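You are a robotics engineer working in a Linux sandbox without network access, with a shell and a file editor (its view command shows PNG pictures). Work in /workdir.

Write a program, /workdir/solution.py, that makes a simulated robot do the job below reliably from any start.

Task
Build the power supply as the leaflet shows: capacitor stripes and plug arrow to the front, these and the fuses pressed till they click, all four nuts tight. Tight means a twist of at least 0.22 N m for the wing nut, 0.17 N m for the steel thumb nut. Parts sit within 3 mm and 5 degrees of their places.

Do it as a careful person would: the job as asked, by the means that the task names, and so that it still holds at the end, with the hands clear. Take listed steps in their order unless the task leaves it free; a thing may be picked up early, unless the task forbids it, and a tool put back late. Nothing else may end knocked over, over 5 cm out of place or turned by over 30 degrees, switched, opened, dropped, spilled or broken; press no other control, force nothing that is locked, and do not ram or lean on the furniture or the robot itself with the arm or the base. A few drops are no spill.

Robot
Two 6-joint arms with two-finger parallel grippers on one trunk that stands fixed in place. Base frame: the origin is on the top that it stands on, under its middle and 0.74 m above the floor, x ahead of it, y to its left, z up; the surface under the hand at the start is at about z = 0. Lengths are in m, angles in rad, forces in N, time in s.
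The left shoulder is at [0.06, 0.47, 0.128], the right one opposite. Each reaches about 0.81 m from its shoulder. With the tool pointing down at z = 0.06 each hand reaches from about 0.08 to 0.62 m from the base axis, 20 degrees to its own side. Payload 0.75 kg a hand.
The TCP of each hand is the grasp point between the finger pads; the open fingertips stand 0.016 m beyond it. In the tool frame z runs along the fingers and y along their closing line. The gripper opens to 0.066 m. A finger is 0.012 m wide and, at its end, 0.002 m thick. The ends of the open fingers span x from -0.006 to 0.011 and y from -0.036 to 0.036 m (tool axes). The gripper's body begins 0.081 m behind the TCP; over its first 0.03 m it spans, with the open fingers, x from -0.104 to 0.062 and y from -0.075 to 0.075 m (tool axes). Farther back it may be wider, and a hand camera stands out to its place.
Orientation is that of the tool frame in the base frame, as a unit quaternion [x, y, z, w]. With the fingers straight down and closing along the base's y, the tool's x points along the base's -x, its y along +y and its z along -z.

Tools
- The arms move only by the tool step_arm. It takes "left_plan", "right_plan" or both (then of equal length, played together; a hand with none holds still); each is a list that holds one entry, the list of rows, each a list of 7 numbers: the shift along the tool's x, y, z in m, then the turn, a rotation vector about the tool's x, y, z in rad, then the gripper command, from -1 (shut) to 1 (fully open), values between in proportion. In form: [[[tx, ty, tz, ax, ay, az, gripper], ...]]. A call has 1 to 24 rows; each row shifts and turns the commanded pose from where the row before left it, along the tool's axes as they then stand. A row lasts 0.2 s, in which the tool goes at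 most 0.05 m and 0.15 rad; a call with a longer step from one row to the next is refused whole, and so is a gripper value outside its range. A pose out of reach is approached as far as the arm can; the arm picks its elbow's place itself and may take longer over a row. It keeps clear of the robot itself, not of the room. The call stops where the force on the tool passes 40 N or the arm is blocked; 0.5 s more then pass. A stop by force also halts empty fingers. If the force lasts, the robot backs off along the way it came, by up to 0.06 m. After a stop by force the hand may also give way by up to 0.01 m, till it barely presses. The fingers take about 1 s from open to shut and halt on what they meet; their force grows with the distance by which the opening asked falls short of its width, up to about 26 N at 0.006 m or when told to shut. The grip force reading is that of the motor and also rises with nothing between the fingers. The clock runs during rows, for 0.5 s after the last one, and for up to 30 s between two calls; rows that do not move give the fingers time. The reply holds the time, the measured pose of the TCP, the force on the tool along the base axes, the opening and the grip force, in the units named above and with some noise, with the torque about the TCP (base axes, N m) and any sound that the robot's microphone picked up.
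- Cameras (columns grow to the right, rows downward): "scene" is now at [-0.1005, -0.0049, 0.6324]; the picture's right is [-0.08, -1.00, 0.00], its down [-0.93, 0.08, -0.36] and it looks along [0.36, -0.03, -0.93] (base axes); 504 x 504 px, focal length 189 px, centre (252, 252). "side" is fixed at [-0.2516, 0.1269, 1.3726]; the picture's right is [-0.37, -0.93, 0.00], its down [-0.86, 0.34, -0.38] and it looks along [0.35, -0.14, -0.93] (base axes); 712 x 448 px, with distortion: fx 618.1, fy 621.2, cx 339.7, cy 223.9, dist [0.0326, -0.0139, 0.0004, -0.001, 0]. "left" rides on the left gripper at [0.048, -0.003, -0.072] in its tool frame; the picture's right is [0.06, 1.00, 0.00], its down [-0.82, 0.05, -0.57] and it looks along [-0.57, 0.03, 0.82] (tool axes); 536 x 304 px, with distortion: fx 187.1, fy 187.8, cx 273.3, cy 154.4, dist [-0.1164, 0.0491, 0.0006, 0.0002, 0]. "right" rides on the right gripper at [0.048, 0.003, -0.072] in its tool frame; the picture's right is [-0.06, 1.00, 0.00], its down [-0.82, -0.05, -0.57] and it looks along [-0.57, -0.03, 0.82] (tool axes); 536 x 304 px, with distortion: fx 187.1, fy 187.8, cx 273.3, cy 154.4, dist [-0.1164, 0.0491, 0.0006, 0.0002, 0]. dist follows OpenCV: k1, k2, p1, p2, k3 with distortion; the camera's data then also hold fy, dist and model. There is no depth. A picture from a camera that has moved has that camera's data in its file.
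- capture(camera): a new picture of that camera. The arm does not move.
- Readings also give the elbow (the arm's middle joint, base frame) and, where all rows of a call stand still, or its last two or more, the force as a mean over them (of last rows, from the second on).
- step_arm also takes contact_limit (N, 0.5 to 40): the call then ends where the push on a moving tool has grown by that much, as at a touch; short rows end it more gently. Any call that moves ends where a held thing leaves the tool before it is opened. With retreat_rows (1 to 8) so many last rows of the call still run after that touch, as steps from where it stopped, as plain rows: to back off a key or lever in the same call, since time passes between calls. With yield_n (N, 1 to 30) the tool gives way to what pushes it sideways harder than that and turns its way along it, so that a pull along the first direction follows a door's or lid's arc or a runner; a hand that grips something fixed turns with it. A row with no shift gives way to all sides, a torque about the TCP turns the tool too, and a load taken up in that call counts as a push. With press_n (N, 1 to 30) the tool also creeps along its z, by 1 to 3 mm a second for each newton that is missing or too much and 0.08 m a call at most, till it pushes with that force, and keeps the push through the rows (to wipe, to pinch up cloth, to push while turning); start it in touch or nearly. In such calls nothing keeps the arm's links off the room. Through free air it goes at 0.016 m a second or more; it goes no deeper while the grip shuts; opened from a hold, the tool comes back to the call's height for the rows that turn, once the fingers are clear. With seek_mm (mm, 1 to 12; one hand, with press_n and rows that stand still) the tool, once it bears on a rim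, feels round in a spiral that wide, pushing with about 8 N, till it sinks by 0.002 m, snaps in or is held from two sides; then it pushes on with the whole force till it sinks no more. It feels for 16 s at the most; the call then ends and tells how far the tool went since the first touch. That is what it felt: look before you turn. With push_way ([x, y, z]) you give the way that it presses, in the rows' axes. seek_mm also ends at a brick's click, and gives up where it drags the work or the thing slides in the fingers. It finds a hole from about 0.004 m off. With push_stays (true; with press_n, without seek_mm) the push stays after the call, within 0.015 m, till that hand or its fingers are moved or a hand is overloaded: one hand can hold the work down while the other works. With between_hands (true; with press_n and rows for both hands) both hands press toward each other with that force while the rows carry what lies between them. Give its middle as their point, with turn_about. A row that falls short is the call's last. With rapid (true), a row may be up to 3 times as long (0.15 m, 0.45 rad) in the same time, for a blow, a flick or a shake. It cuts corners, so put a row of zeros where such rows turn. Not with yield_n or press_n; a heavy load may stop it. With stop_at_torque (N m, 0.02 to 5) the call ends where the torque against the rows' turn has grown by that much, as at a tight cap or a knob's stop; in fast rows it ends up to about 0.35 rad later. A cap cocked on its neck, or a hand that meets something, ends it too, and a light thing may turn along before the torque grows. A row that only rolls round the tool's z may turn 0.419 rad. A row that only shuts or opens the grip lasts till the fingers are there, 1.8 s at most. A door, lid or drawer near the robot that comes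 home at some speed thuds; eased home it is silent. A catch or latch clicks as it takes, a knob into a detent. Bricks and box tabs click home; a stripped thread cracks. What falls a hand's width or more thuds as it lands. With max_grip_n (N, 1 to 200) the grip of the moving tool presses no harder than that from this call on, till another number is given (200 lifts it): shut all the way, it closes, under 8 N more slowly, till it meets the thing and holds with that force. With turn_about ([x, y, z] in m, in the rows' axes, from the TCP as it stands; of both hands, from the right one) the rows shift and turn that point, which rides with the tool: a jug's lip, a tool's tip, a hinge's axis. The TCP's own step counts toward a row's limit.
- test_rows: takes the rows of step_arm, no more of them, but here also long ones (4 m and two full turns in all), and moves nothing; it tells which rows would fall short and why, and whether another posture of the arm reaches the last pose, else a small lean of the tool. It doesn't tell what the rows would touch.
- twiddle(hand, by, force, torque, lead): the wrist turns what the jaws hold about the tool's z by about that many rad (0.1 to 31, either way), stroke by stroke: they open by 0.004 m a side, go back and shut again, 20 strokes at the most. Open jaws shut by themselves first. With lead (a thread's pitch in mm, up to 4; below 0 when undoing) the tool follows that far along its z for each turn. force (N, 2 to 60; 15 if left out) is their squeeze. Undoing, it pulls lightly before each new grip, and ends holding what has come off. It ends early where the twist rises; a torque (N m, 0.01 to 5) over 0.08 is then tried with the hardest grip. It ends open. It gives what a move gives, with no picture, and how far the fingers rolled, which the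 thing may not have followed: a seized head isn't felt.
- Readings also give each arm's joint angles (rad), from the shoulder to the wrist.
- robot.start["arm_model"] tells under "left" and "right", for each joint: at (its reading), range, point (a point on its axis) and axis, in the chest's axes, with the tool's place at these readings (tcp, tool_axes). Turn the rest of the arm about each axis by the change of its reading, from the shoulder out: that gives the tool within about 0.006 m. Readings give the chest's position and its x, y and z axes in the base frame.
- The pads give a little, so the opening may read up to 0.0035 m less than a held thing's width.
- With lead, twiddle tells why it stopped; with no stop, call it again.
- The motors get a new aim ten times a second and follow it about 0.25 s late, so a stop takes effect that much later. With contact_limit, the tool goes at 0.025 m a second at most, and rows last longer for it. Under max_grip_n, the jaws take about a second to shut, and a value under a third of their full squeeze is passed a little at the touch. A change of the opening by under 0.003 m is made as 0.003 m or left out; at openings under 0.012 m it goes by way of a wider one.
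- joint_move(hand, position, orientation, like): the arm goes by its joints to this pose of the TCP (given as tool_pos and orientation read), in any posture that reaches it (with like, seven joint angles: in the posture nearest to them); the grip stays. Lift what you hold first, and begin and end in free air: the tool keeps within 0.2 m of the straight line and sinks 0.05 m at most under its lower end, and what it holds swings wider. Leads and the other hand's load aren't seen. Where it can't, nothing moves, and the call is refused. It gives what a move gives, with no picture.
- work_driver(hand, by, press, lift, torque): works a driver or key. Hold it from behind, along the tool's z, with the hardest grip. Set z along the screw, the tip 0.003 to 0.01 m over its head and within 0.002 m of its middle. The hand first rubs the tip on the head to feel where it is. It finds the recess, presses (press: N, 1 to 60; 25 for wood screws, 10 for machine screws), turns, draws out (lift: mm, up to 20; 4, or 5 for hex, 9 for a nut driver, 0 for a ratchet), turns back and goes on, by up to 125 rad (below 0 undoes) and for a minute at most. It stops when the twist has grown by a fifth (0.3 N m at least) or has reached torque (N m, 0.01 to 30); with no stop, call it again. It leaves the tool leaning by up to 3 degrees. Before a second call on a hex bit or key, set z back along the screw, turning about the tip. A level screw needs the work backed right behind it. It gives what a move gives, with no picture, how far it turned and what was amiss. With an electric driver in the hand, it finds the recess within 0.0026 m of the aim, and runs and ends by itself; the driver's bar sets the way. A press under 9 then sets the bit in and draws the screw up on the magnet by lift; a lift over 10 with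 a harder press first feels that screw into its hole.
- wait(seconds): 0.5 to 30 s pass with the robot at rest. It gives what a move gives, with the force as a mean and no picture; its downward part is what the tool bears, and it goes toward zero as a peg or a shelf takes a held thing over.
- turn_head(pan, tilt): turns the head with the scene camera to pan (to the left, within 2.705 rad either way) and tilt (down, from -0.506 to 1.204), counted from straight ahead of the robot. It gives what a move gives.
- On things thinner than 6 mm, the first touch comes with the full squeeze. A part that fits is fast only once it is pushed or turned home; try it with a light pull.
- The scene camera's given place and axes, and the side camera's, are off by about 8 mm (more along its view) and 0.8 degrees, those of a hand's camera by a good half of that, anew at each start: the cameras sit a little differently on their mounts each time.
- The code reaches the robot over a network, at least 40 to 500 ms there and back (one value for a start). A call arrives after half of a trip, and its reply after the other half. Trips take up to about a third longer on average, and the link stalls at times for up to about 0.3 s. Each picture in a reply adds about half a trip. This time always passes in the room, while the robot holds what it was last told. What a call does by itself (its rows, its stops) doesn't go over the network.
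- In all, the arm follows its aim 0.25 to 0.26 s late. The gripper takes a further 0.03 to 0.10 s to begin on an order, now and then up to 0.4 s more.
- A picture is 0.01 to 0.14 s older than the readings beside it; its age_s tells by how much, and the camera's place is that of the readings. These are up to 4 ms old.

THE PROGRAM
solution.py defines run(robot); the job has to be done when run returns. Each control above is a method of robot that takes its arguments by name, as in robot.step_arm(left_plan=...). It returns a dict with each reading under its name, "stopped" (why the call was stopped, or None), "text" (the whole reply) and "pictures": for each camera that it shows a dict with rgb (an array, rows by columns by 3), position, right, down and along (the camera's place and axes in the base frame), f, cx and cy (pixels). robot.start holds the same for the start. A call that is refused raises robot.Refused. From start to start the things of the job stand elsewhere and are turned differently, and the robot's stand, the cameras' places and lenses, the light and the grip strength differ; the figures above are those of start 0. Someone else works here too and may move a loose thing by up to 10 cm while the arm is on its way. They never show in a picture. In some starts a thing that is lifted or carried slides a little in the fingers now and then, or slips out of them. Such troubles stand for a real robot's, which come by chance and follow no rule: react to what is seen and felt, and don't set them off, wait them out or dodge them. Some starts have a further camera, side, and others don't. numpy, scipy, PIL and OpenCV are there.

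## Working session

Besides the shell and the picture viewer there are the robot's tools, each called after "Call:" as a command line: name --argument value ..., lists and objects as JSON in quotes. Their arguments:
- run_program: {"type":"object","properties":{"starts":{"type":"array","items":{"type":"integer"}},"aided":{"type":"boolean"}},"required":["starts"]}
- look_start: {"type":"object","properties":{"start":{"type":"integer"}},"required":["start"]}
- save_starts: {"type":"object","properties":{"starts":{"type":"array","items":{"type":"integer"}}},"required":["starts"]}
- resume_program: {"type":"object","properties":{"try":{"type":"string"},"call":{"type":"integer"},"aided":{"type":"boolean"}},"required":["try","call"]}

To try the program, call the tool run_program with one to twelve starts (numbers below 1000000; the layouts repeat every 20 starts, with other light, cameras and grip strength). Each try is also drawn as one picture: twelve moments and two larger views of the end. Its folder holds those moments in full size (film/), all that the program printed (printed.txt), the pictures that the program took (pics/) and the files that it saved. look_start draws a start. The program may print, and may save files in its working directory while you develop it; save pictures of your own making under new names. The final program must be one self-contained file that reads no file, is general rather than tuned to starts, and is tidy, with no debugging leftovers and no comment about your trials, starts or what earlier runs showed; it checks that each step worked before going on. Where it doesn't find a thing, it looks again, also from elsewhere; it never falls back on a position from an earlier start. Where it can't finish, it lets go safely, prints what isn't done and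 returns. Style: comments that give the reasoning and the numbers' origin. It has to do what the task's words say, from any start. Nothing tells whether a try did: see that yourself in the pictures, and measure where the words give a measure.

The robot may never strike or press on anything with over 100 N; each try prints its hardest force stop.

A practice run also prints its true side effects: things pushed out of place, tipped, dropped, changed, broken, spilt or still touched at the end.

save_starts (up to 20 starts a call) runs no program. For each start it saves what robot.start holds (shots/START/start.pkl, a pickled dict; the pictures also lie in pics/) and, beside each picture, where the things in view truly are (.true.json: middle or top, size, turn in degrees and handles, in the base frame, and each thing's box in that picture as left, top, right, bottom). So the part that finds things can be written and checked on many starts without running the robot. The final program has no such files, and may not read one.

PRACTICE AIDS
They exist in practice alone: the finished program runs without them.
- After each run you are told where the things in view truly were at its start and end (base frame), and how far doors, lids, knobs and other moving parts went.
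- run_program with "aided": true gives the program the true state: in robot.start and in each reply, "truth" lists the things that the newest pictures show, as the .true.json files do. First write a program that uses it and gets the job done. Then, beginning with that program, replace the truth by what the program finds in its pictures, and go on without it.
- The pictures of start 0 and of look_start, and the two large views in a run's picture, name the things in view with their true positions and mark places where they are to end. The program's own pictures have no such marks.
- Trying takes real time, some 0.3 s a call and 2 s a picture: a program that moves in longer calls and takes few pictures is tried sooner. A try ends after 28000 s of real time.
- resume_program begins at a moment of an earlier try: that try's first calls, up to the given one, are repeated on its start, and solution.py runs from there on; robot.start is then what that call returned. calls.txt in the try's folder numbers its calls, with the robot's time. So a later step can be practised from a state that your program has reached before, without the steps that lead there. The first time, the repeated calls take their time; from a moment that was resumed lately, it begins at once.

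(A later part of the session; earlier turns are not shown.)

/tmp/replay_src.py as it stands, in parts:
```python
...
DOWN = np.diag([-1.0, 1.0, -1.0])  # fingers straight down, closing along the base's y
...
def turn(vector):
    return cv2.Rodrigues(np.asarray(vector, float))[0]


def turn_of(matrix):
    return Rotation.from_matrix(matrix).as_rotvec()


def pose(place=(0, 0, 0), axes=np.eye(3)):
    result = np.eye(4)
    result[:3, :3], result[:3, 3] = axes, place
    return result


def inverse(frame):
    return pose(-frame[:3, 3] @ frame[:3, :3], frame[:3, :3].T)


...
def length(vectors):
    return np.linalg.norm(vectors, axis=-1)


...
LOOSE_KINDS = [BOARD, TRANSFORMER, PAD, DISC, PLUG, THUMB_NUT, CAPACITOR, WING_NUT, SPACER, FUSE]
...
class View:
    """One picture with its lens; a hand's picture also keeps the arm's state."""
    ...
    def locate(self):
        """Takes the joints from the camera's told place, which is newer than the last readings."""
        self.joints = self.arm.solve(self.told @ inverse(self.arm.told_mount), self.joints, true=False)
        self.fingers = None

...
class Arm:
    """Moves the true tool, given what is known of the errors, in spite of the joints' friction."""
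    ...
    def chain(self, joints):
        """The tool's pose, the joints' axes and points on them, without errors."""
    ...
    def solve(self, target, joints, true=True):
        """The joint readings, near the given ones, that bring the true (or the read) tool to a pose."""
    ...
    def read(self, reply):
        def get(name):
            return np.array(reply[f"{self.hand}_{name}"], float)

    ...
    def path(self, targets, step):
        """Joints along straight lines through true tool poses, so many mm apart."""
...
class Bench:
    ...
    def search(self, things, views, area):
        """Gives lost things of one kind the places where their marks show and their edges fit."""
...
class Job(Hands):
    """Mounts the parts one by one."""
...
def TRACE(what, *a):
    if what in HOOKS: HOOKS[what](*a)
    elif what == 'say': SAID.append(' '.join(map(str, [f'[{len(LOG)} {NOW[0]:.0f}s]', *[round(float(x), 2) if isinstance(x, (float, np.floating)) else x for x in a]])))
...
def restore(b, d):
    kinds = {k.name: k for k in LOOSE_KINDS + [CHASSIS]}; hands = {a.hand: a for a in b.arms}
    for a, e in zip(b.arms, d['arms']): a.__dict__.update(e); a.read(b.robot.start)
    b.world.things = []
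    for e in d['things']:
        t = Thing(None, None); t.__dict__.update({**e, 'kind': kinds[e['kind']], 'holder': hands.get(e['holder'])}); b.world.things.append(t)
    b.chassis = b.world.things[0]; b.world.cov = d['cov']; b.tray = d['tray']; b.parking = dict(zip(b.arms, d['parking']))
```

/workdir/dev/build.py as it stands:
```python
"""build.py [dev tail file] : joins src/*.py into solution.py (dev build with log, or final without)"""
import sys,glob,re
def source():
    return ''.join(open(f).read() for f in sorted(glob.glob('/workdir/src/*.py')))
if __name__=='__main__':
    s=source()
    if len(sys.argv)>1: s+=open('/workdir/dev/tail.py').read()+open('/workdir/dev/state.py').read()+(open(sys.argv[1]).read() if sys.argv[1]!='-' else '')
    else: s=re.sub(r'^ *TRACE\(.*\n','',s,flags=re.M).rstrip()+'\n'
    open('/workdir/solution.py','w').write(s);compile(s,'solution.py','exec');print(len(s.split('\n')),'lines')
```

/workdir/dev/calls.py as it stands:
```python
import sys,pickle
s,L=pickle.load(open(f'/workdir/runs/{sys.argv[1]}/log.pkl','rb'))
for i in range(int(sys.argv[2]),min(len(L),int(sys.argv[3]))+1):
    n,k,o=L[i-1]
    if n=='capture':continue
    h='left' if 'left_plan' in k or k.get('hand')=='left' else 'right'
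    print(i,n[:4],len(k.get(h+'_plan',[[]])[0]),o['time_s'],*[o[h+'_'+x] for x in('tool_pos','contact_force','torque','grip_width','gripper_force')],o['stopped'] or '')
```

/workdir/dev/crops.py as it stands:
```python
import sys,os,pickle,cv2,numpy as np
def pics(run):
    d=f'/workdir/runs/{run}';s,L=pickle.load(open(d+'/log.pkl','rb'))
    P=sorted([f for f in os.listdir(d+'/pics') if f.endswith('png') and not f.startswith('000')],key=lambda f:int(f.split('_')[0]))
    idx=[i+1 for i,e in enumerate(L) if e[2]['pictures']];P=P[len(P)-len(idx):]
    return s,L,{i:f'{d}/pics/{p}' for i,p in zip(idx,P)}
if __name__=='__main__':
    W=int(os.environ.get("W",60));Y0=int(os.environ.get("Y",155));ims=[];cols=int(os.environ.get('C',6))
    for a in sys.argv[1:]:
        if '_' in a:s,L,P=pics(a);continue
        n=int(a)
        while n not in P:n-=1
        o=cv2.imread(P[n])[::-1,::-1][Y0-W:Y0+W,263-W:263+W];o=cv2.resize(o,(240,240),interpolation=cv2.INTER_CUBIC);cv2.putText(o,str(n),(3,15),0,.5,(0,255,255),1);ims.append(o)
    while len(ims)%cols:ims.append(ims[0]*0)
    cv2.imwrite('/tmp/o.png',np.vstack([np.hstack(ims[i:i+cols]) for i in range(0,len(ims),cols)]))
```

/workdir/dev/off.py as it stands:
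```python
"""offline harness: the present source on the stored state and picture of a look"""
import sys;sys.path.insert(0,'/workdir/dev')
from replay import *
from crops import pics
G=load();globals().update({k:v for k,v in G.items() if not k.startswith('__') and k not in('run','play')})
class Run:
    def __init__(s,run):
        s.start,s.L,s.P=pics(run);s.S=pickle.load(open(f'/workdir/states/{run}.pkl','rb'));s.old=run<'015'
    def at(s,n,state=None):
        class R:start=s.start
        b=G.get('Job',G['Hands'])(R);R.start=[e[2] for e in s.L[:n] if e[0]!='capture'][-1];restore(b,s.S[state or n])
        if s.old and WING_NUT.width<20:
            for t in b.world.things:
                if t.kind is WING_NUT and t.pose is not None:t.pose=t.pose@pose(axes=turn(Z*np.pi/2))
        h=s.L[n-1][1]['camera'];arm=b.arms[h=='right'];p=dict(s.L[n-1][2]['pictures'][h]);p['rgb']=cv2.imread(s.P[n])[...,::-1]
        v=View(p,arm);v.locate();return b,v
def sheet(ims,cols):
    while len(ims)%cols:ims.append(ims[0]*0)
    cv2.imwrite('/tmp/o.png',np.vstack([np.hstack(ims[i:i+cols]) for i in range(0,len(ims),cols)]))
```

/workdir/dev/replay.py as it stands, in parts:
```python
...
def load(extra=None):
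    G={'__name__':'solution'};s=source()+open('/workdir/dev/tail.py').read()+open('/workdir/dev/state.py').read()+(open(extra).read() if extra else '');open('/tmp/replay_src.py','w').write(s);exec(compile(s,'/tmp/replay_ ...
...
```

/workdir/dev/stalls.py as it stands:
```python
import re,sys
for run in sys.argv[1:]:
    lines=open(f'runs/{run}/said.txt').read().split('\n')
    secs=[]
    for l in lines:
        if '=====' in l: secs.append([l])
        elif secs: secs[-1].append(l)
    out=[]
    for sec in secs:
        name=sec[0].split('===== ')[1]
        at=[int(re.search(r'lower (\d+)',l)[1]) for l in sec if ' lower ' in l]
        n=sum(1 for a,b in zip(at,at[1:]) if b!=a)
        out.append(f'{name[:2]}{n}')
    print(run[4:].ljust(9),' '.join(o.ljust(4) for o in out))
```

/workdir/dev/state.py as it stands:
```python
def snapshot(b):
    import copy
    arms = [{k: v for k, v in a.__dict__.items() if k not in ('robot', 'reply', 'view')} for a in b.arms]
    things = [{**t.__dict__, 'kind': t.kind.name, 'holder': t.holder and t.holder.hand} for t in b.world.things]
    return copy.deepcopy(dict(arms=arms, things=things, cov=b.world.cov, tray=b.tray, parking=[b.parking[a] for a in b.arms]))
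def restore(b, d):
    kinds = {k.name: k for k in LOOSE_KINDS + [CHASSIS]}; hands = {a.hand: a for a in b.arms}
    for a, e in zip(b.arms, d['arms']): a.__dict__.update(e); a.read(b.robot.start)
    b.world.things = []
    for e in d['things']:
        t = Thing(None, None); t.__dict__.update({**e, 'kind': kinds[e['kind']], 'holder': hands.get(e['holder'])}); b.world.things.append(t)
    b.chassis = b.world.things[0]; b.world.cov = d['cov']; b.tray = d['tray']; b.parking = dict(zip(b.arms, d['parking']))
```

```bash
cd /workdir; export OMP_NUM_THREADS=1 OPENBLAS_NUM_THREADS=1; grep MISHAP runs/016_*/said.txt | grep -v purpose | cut -c1-170; grep -c Traceback runs/016_*/said.txt | grep -v ":0"; python3 dev/stalls.py $(ls runs | grep 016) | cut -c1-40; cat > dev/drops.py <<'E'
import sys;sys.path.insert(0,'/workdir/dev')
from off import *
import glob
def cases(pattern='016_*'):
    out=[]
    for d in sorted(glob.glob(f'/workdir/runs/{pattern}')):
        run=d.split('/')[-1];start,L,P=pics(run)
        for D in pickle.load(open(d+'/drops.pkl','rb')):
            D['run']=run;D['start']=start;D['views']=[];T=[]
            for n in range(D['n0']+1,D['n1']+1):
                if n in P:
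                    h=L[n-1][1]['camera'];D['views'].append((h,L[n-1][2]['pictures'][h],P[n],L[n-2][2]));T+=[t for t in L[n-1][2].get('truth',[]) if D['kind'] in t['name']]
            known=[t['pose'][:3,3] for t in D['state']['things'] if t['kind']==D['kind'] and t['pose'] is not None]+[np.array(c['true']['centre'])*1000 for c in out if c['run']==run and c['kind']==D['kind'] and c['true']]
            T=[t for t in T if all(length(np.array(t['centre'][:2])*1000-k[:2])>4 for k in known)]
            D['true']=min(T[::-1],key=lambda t:length(np.array(t['centre'][:2])*1000-D['was'][:2,3])//8,default=None);out.append(D)
    return out
def setup(D):
    class R:start=D['start']
    b=Job(R);restore(b,D['state']);V=[]
    for h,p,f,o in D['views']:
        b.arm=b.arms[h=='right'];b.arm.read(o);v=View({**p,'rgb':cv2.imread(f)[...,::-1]},b.arm);v.locate();V.append(v)
    return b,b.world.things[D['index']],V
if __name__=='__main__':
    C=cases();pickle.dump(C,open('/workdir/states/drops.pkl','wb'))
    for kind in LOOSE_KINDS:
        print(kind.name,' '.join(f"{i}:"+(f"t{c['true']['tilt']}z{c['true']['foot_top_z'][0]*1000:.0f}d{length(np.array(c['true']['centre'][:2])*1000-c['was'][:2,3]):.0f}" if c['true'] else '?') for i,c in enumerate(C) if c['kind']==kind.name))
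E
python3 dev/drops.py
```

```text
runs/016_start20/said.txt:[241 451s] MISHAP the fuse is no longer where it was
runs/016_start29/said.txt:[205 338s] MISHAP the hand was stopped on its way (None)
start18   sp0  sp0  sp0  sp0  bo0  th0  
start19   sp0  sp0  sp0  sp0  bo0  th0  
start20   sp1  sp0  sp0  sp0  bo0  th0  
start21   sp0  sp0  sp0  sp0  bo0  th0  
start22   pa0  tr0  cl0  wi0  wi0  cl0  
start23   sp0  sp0  sp0  sp0  bo0  th0  
start24   pa0  tr0  cl0  wi0  wi0  cl0  
start25   sp0  sp0  sp0  sp0  bo0  th0  
start26   sp0  sp0  sp0  sp0  bo0  th0  
start27   sp0  sp0  sp0  sp0  bo0  th0  
start28   sp0  sp0  sp0  sp0  bo0  th0  
start29   sp0  sp1  sp0  sp0  bo0  th0  
board 36:t0z15d82 53:t4z12d88
transformer 30:t0z5d60 47:t0z5d73
pad 31:t61z5d17 48:t26z5d74
clamp disc 29:t0z5d81 46:t45z3d49
plug 6:? 13:? 19:? 26:? 43:? 60:? 67:? 74:? 81:? 87:?
thumb nut 0:t180z30d43 1:t90z2d28 7:t0z30d26 8:t0z35d3 14:t15z25d19 15:t0z5d25 20:t90z26d32 21:t180z5d49 37:t0z5d26 38:t180z5d43 54:t14z25d34 55:t52z0d35 61:t0z5d19 62:t180z5d46 68:t38z21d30 69:t180z5d37 75:t29z23d19 76:t0z35d6 82:t90z0d21 83:t180z5d47
capacitor 4:? 5:t84z5d72 11:? 12:t88z32d6 17:t0z5d54 18:t90z1d63 24:t0z5d147 25:t90z4d80 41:? 42:t0z31d3 58:t0z5d148 59:t90z4d103 65:t0z5d150 66:t90z0d47 72:t90z-1d163 73:? 79:t0z5d34 80:t0z31d6 85:? 86:t0z5d56
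wing nut 27:t0z5d80 28:t0z14d11 44:t0z5d76 45:t0z14d25
spacer 32:t0z5d58 33:t180z14d26 34:t0z14d52 35:t0z14d21 49:t90z5d70 50:t0z14d2 51:t0z5d67 52:t90z3d60
fuse 2:? 3:? 9:? 10:? 16:? 22:? 23:? 39:? 40:? 56:? 57:? 63:? 64:? 70:? 71:? 77:? 78:? 84:?
```

```bash
cd /workdir && export OMP_NUM_THREADS=1 OPENBLAS_NUM_THREADS=1; grep -B3 "no longer" runs/016_start20/said.txt; grep -B5 "(None)" runs/016_start29/said.txt | cut -c1-420; python3 dev/calls.py 016_start29 201 207 | cut -c1-200; python3 - <<'E'
import pickle,numpy as np
np.set_printoptions(precision=3,suppress=True,linewidth=200)
s,L=pickle.load(open('/workdir/runs/016_start29/log.pkl','rb'))
for n in (203,205):
  if L[n-1][0]=='step_arm':print(L[n-1][2]['right_joint angles'])
print(np.array(L[204][1]['right_plan'][0]))
E
W=75 Y=140 C=4 python3 dev/crops.py 016_start20 241 016_start21 243 245 016_start23 243
```

```text
[239 448s]   approach 0 [ -1.18  -0.72 -27.  ]
[241 451s]   approach 1 [ 0.21  0.15 -0.82]
[241 451s]   confirm False 0.19
[241 451s] MISHAP the fuse is no longer where it was
[189 306s]   height thumb nut -0.5 0.36 0.32
[189 306s]   lifted True 22.8 [ 1.48 -0.02 17.85] [0.05 0.1  0.  ]
[191 310s] MISHAP dropped on purpose
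[204 332s] ===== fuse
[205 338s]    >> right hand out of reach, approached as far as the arm can: row 24 (row 24: the arm would meet the robot's body; short by 0.005 m and 0.0 rad)
[205 338s] MISHAP the hand was stopped on its way (None)
201 step 10 328.5 [0.2214, -0.1535, 0.102] [-2.3, -4.0, -0.1] [0.08, -0.07, 0.01] 0.066 0.1 
203 step 10 331.6 [0.2077, -0.1771, 0.1093] [1.7, 3.8, -0.2] [-0.12, 0.02, 0.02] 0.066 0.0 
205 step 24 337.5 [0.1869, -0.3647, 0.0599] [0.2, 0.8, 1.0] [-0.04, 0.05, -0.03] 0.0198 0.0 
206 step 5 339.2 [0.1849, -0.3667, 0.1076] [-0.1, -0.2, -2.6] [0.09, -0.05, 0.03] 0.0198 0.0 
207 step 7 341.4 [0.1853, -0.2888, 0.0562] [0.4, 0.6, 2.0] [-0.08, 0.04, -0.03] 0.0198 0.1 
[1.052, -0.15, 0.0, 2.169, 0.106, 0.906, -0.522]
[0.726, -0.485, 0.0, 2.625, -0.031, 1.007, 2.283]
[[ 0.01   0.001  0.     0.004  0.019  0.142 -0.394]
 [ 0.009 -0.001 -0.     0.005  0.011  0.138 -0.394]
 [ 0.008 -0.002 -0.     0.006  0.011  0.138 -0.394]
 [ 0.008 -0.003  0.     0.007  0.01   0.138 -0.394]
 [ 0.008 -0.004  0.     0.008  0.009  0.139 -0.394]
 [ 0.007 -0.005  0.     0.009  0.008  0.139 -0.394]
 [ 0.006 -0.006  0.     0.01   0.007  0.139 -0.394]
 [ 0.005 -0.007  0.     0.011  0.006  0.139 -0.394]
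 [ 0.004 -0.008  0.001  0.011  0.004  0.139 -0.394]
 [ 0.003 -0.008  0.001  0.012  0.003  0.139 -0.394]
 [ 0.002 -0.008  0.001  0.012  0.002  0.139 -0.394]
 [ 0.001 -0.009  0.001  0.012  0.     0.139 -0.394]
 [-0.    -0.009  0.001  0.012 -0.001  0.139 -0.394]
 [-0.001 -0.009  0.001  0.012 -0.003  0.139 -0.394]
 [-0.003 -0.008  0.001  0.012 -0.004  0.139 -0.394]
 [-0.004 -0.008  0.001  0.011 -0.005  0.139 -0.394]
 [-0.005 -0.007  0.001  0.011 -0.007  0.139 -0.394]
 [-0.006 -0.007  0.001  0.01  -0.008  0.139 -0.394]
 [-0.007 -0.006  0.002  0.009 -0.009  0.139 -0.394]
 [-0.007 -0.005  0.002  0.008 -0.01   0.139 -0.394]
 [-0.008 -0.004  0.002  0.007 -0.011  0.139 -0.394]
 [-0.008 -0.003  0.002  0.006 -0.011  0.139 -0.394]
 [ 0.001  0.     0.002  0.004 -0.003 -0.    -0.394]
 [ 0.001 -0.001  0.018  0.002  0.002 -0.004 -0.394]]
```

View /tmp/o.png

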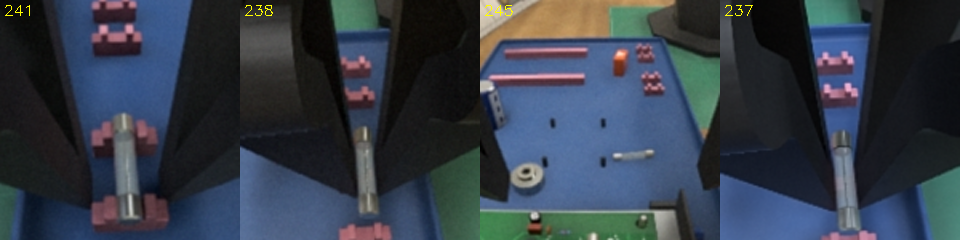

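```bash
cd /workdir && export OMP_NUM_THREADS=1 OPENBLAS_NUM_THREADS=1; cat > dev/exp_test.py <<'E'

def experiment(robot):
    arm = Arm(robot, 'right'); out = []
    def test(target):
        step = inverse(arm.chain(arm.aim)[0]) @ target
        o = robot.test_rows(right_plan=[[[*map(float, step[:3, 3] / 1000), *map(float, turn_of(step[:3, :3])), -0.4]]])
        out.append((target, o)); return o
    for yaw in (-90, 90, 0):
        for x, y in ((185, -340), (185, -355), (185, -365), (185, -380), (165, -365), (150, -400), (220, -400)):
            for z in (28, 55):
                o = test(pose((x, y, z), turn(Z * np.radians(yaw)) @ DOWN)); TRACE('say', 'T', yaw, x, y, z, o['text'][:300].replace('\n', ' | '))
    TRACE('say', {k: v for k, v in o.items() if k != 'text'})
    for yaw in (-135, -90, -45, 0, 45, 90, 135, 179):
        for lean in (-60, -45, -30, 30, 45, 60):
            o = test(pose((260, -250, 28), turn(Z * np.radians(yaw)) @ turn(Y * np.radians(lean)) @ DOWN)); TRACE('say', 'L', yaw, lean, o['text'][:300].replace('\n', ' | '))
E
python3 dev/build.py dev/exp_test.py; cat > /tmp/v.py <<'E'
import sys;sys.path.insert(0,'/workdir/dev')
from drops import *
C=pickle.load(open('/workdir/states/drops.pkl','rb'));ims=[]
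for i,c in enumerate(C):
    if c['kind']=='plug':
        o=np.ascontiguousarray(cv2.imread(c['views'][3][2])[::-1,::-1][120:,70:470]);o=cv2.resize(o,None,fx=1.3,fy=1.3,interpolation=cv2.INTER_CUBIC);cv2.putText(o,f"{i} {c['run'][9:]}",(3,15),0,.5,(0,255,255),1);ims.append(o)
sheet(ims[:9],3)
E
python3 /tmp/v.py
```

```text
1760 lines
```

Call:
run_program --starts '[29]'

```text
start 29: the program ran to its end; ended at 17 s after 90 calls; force stops 0; side effects: none; picture: runs/017_start29/film.png
truly, at the start (base frame, m): red rubber pad middle [0.327, 0.235, 0.016], turned -90.0 degrees; ring transformer middle [0.203, 0.24, 0.019], turned -90.0 degrees; clamp disc middle [0.32, 0.323, 0.016], turned -90.0 degrees; red rubber pad middle [0.327, 0.153, 0.016], turned -90.0 degrees; ring transformer middle [0.203, 0.153, 0.019], turned -90.0 degrees; clamp disc middle [0.21, 0.323, 0.016], turned -90.0 degrees; white spacer middle [0.28, -0.175, 0.012], turned -90.0 degrees; white spacer middle [0.235, -0.175, 0.012], turned -90.0 degrees; white spacer middle [0.28, -0.223, 0.012], turned -90.0 degrees; white spacer middle [0.235, -0.223, 0.012], turned -90.0 degrees; regulator board middle [0.307, -0.33, 0.031], turned -90.0 degrees; wing nut middle [0.268, 0.277, 0.014], turned -78.0 degrees; wing nut middle [0.268, 0.195, 0.014], turned -103.0 degrees; steel thumb nut middle [0.185, -0.173, 0.012], turned -90.0 degrees; steel thumb nut middle [0.185, -0.227, 0.012], turned -90.0 degrees; blue capacitor middle [0.337, -0.173, 0.025], turned -55.0 degrees
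truly, at the end (base frame, m): red rubber pad middle [0.327, 0.235, 0.016], turned -90.0 degrees; ring transformer middle [0.203, 0.24, 0.019], turned -90.0 degrees; clamp disc middle [0.32, 0.323, 0.016], turned -90.0 degrees; red rubber pad middle [0.327, 0.153, 0.016], turned -90.0 degrees; ring transformer middle [0.203, 0.153, 0.019], turned -90.0 degrees; clamp disc middle [0.21, 0.323, 0.016], turned -90.0 degrees; white spacer middle [0.28, -0.175, 0.012], turned -90.0 degrees; white spacer middle [0.235, -0.175, 0.012], turned -90.0 degrees; white spacer middle [0.28, -0.223, 0.012], turned -90.0 degrees; white spacer middle [0.235, -0.223, 0.012], turned -90.0 degrees; regulator board middle [0.307, -0.33, 0.031], turned -90.0 degrees; wing nut middle [0.268, 0.277, 0.014], turned -78.0 degrees; wing nut middle [0.268, 0.195, 0.014], turned -103.0 degrees; steel thumb nut middle [0.185, -0.173, 0.012], turned -90.0 degrees; steel thumb nut middle [0.185, -0.227, 0.012], turned -90.0 degrees; blue capacitor middle [0.337, -0.173, 0.025], turned -55.0 degrees
end 90 0 1
```

View /tmp/o.png

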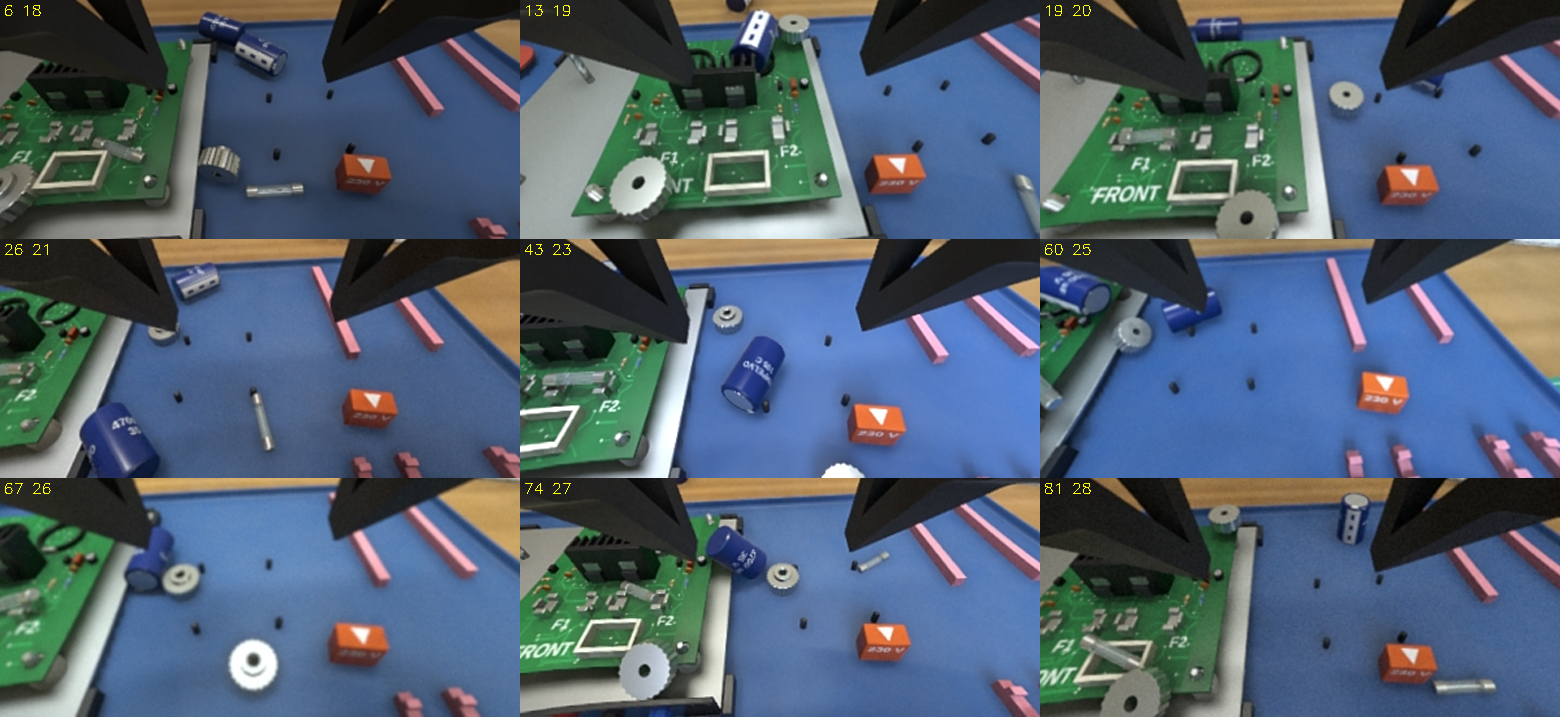

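```bash
cd /workdir && sed 's/^\[[0-9]* 0s\] //' runs/017_start29/said.txt | head -14 | cut -c1-330; sed -n 43p runs/017_start29/said.txt | cut -c1-500; python3 dev/calls.py 013_start5 143 152 | cut -c1-200; sed -n 73,80p runs/013_start5/said.txt | cut -c1-120
```

```text
   >> every row is in reach
T -90 185 -340 28 every row is in reach
   >> every row is in reach
T -90 185 -340 55 every row is in reach
   >> right hand would fall short: row 1 (row 1: the arm would meet the robot's body; short by 0.004 m and 0.017 rad; no clear posture reaches the last pose from here; it does with the tool turned by [0.0, 0.262, 0.0] rad about the base axes)
T -90 185 -355 28 right hand would fall short: row 1 (row 1: the arm would meet the robot's body; short by 0.004 m and 0.017 rad; no clear posture reaches the last pose from here; it does with the tool turned by [0.0, 0.262, 0.0] rad about the base axes)
   >> every row is in reach
T -90 185 -355 55 every row is in reach
   >> right hand would fall short: row 1 (row 1: the arm would meet the robot's body; short by 0.014 m and 0.07 rad; no clear posture reaches the last pose from here; it does with the tool turned by [-0.262, 0.0, 0.0] rad about the base axes)
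T -90 185 -365 28 right hand would fall short: row 1 (row 1: the arm would meet the robot's body; short by 0.014 m and 0.07 rad; no clear posture reaches the last pose from here; it does with the tool turned by [-0.262, 0.0, 0.0] rad about the base axes)
   >> every row is in reach
T -90 185 -365 55 every row is in reach
   >> right hand would fall short: row 1 (row 1: the arm would meet the robot's body; short by 0.028 m and 0.122 rad; no clear posture reaches the last pose from here; it does with the tool turned by [-0.367, 0.367, 0.0] rad about the base axes)
T -90 185 -380 28 right hand would fall short: row 1 (row 1: the arm would meet the robot's body; short by 0.028 m and 0.122 rad; no clear posture reaches the last pose from here; it does with the tool turned by [-0.367, 0.367, 0.0] rad about the base axes)
[22 0s]    >> right hand would fall short: row 1 (row 1: the arm would meet the robot's body; short by 0.012 m and 0.052 rad; no clear posture reaches the last pose from here; it does with the tool turned by [-0.367, 0.367, 0.0] rad about the base axes)
144 step 2 229.8 [0.1996, 0.1495, 0.0301] [-0.4, 0.3, 10.7] [0.29, 0.15, -0.01] 0.0577 32.1 
146 step 8 233.2 [0.1996, 0.148, 0.0556] [0.9, -1.4, -6.4] [-0.08, -0.04, -0.02] 0.0573 32.2 
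148 step 3 235.4 [0.1987, 0.147, 0.0982] [0.2, -0.4, -6.2] [-0.09, 0.01, 0.01] 0.0573 31.5 
149 step 7 237.5 [0.3006, 0.0568, 0.1039] [-2.3, 3.7, -3.5] [-0.11, 0.0, 0.03] 0.0573 32.1 
151 step 4 239.5 [0.3004, 0.0549, 0.0912] [-1.4, 1.7, -1.8] [-0.06, 0.02, 0.04] 0.0573 31.8 
[144 230s] shut 57.7 [ 1.41 -0.31 22.63] [-0.39  1.02  8.41] 32.1
[145 230s] taken True [ 1.26 -0.03 22.77]
[147 233s] lifted False 57.3 [ 1.26 -0.03 22.77] [ 0.04 -0.12  0.  ]
[150 238s] hold (False, 'slid') 57.3 [ 1.26 -0.03 22.77] [0. 0. 0.]
[151 240s] over transformer [ 0.11  0.63 -1.11] [-1.4  1.7 -1.8]
[152 240s] hold (True, 'slid') 57.3 [ 1.48  0.06 39.67] [ 0.2  -0.08 -0.  ]
[153 242s] over transformer [ 0.29 -0.77 -0.96] [ 2.  -0.7 -4.9]
[154 242s] hold True 57.3 [ 1.54  0.1  39.78] [ 0.05  0.03 -0.  ]
```

```bash
cd /workdir && export OMP_NUM_THREADS=1 OPENBLAS_NUM_THREADS=1; python3 - <<'E'
import re,sys;sys.path.insert(0,'dev')
from off import *
s,L=pickle.load(open('runs/017_start29/log.pkl','rb'))
class R:start=s
a=Arm(R,'right');print(a.points,a.limits.T,a.end[:3,3]);print({k:v for k,v in L[-1][2].items()})
rows={}
for l in open('runs/017_start29/said.txt'):
    w=l.split()
    if len(w)>3 and w[2]=='T':
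        yaw,x,y,z=map(int,w[3:7]);q=a.solve(pose((x,y,z),turn(Z*np.radians(yaw))@DOWN),a.joints)
        rows.setdefault((x,y,z,round(q[2],2)),[]).append('ok' if 'every' in l else re.search(r'short by (\S+)',l)[1]+('B' if 'body' in l else ''))
    if len(w)>3 and w[2]=='L':rows.setdefault(w[3],[]).append('ok' if 'every' in l else re.search(r'row 1: (.*?);',l)[1][-22:])
for k,v in rows.items():print(k,v)
for st in range(6,17):
    o=pickle.load(open(f'states/015_start{st}.lead','rb'))
    print(st,[(e['joints'][5].round(1),e['tool'][:2,3].round().tolist()) for e in o.values() if 'shut' in e['names'] and e['tool'][1,3]<-270 and e['tool'][0,3]<230])
E
```

```text
[[  60.01 -470.22   80.1 ]
 [  60.01 -470.22  128.1 ]
 [ 149.36 -355.36  397.1 ]
 [ 271.92 -197.91  410.9 ]
 [ 333.15 -119.13  417.8 ]
 [ 331.95 -120.73  313.1 ]] [[-3.05 -1.82  0.03 -3.05 -1.83 -3.05]
 [ 3.05  1.22  3.11  3.05  2.2   3.05]] [ 330.95 -122.13  218.1 ]
{'stopped': None, 'text': 'every row is in reach', 'every row is in reach': '', 'pictures': {}}
(185, -340, 28, np.float64(2.64)) ['ok', 'ok', 'ok']
(185, -340, 55, np.float64(2.59)) ['ok', 'ok', 'ok']
(185, -355, 28, np.float64(2.68)) ['0.004B']
(185, -355, 55, np.float64(2.62)) ['ok', 'ok', 'ok']
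(185, -365, 28, np.float64(2.7)) ['0.014B']
(185, -365, 55, np.float64(2.64)) ['ok', 'ok', 'ok']
(185, -380, 28, np.float64(2.72)) ['0.028B', '0.023B', '0.019B']
(185, -380, 55, np.float64(2.67)) ['0.014B', '0.012B', 'ok']
(165, -365, 28, np.float64(2.74)) ['0.025B', '0.017B', '0.029B']
(165, -365, 55, np.float64(2.68)) ['0.01B', '0.006B', '0.016B']
(150, -400, 28, np.float64(2.83)) ['0.064B', '0.045B', '0.057B']
(150, -400, 55, np.float64(2.77)) ['0.049B', '0.039B', '0.047B']
(220, -400, 28, np.float64(2.66)) ['0.008B', '0.011B', 'ok']
(220, -400, 55, np.float64(2.61)) ['ok', 'ok', 'ok']
(185, -355, 28, np.float64(2.67)) ['ok', '0.005B']
(185, -365, 28, np.float64(2.69)) ['0.012B', '0.011B']
-135 ['(1 is at the shoulder)', '(1 is at the shoulder)', '(1 is at the shoulder)', '(1 is at the shoulder)', '(1 is at the shoulder)', '(1 is at the shoulder)']
-90 ['ok', 'ok', 'ok', 'ok', 'ok', 'ok']
-45 ['ok', 'ok', 'ok', 'ok', 'ok', 'ok']
0 ['ok', 'ok', 'ok', 'ok', 'ok', 'ok']
45 ['(1 is at the shoulder)', 'pose from this posture', 'ok', 'ok', 'ok', 'ok']
90 ['ok', 'ok', 'ok', 'ok', 'ok', 'ok']
135 ['ok', 'ok', 'ok', 'ok', 'ok', 'ok']
179 ['ok', 'ok', 'ok', 'ok', 'ok', 'ok']
6 [(np.float64(2.2), [178.0, -359.0]), (np.float64(2.5), [178.0, -285.0]), (np.float64(0.9), [210.0, -321.0])]
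7 [(np.float64(-0.7), [177.0, -359.0]), (np.float64(-0.5), [178.0, -286.0]), (np.float64(1.1), [209.0, -323.0])]
8 [(np.float64(-0.9), [176.0, -363.0]), (np.float64(-0.6), [177.0, -290.0]), (np.float64(1.0), [210.0, -328.0])]
9 [(np.float64(2.3), [183.0, -361.0]), (np.float64(2.5), [183.0, -287.0]), (np.float64(1.0), [215.0, -322.0])]
10 [(np.float64(-0.8), [183.0, -358.0]), (np.float64(2.5), [185.0, -287.0]), (np.float64(2.6), [183.0, -289.0]), (np.float64(1.0), [216.0, -323.0])]
11 [(np.float64(-0.7), [181.0, -358.0]), (np.float64(-0.5), [182.0, -286.0]), (np.float64(1.2), [214.0, -325.0])]
12 [(np.float64(-0.9), [189.0, -357.0]), (np.float64(2.5), [188.0, -286.0]), (np.float64(1.0), [221.0, -321.0])]
13 [(np.float64(-0.8), [178.0, -359.0]), (np.float64(-0.5), [178.0, -285.0]), (np.float64(1.1), [212.0, -323.0])]
14 [(np.float64(-0.8), [181.0, -359.0]), (np.float64(-0.6), [182.0, -286.0]), (np.float64(1.0), [216.0, -324.0])]
15 [(np.float64(2.3), [186.0, -357.0]), (np.float64(2.5), [184.0, -284.0]), (np.float64(1.0), [217.0, -318.0])]
16 [(np.float64(-0.9), [188.0, -358.0]), (np.float64(2.5), [187.0, -289.0]), (np.float64(1.0), [219.0, -326.0])]
```

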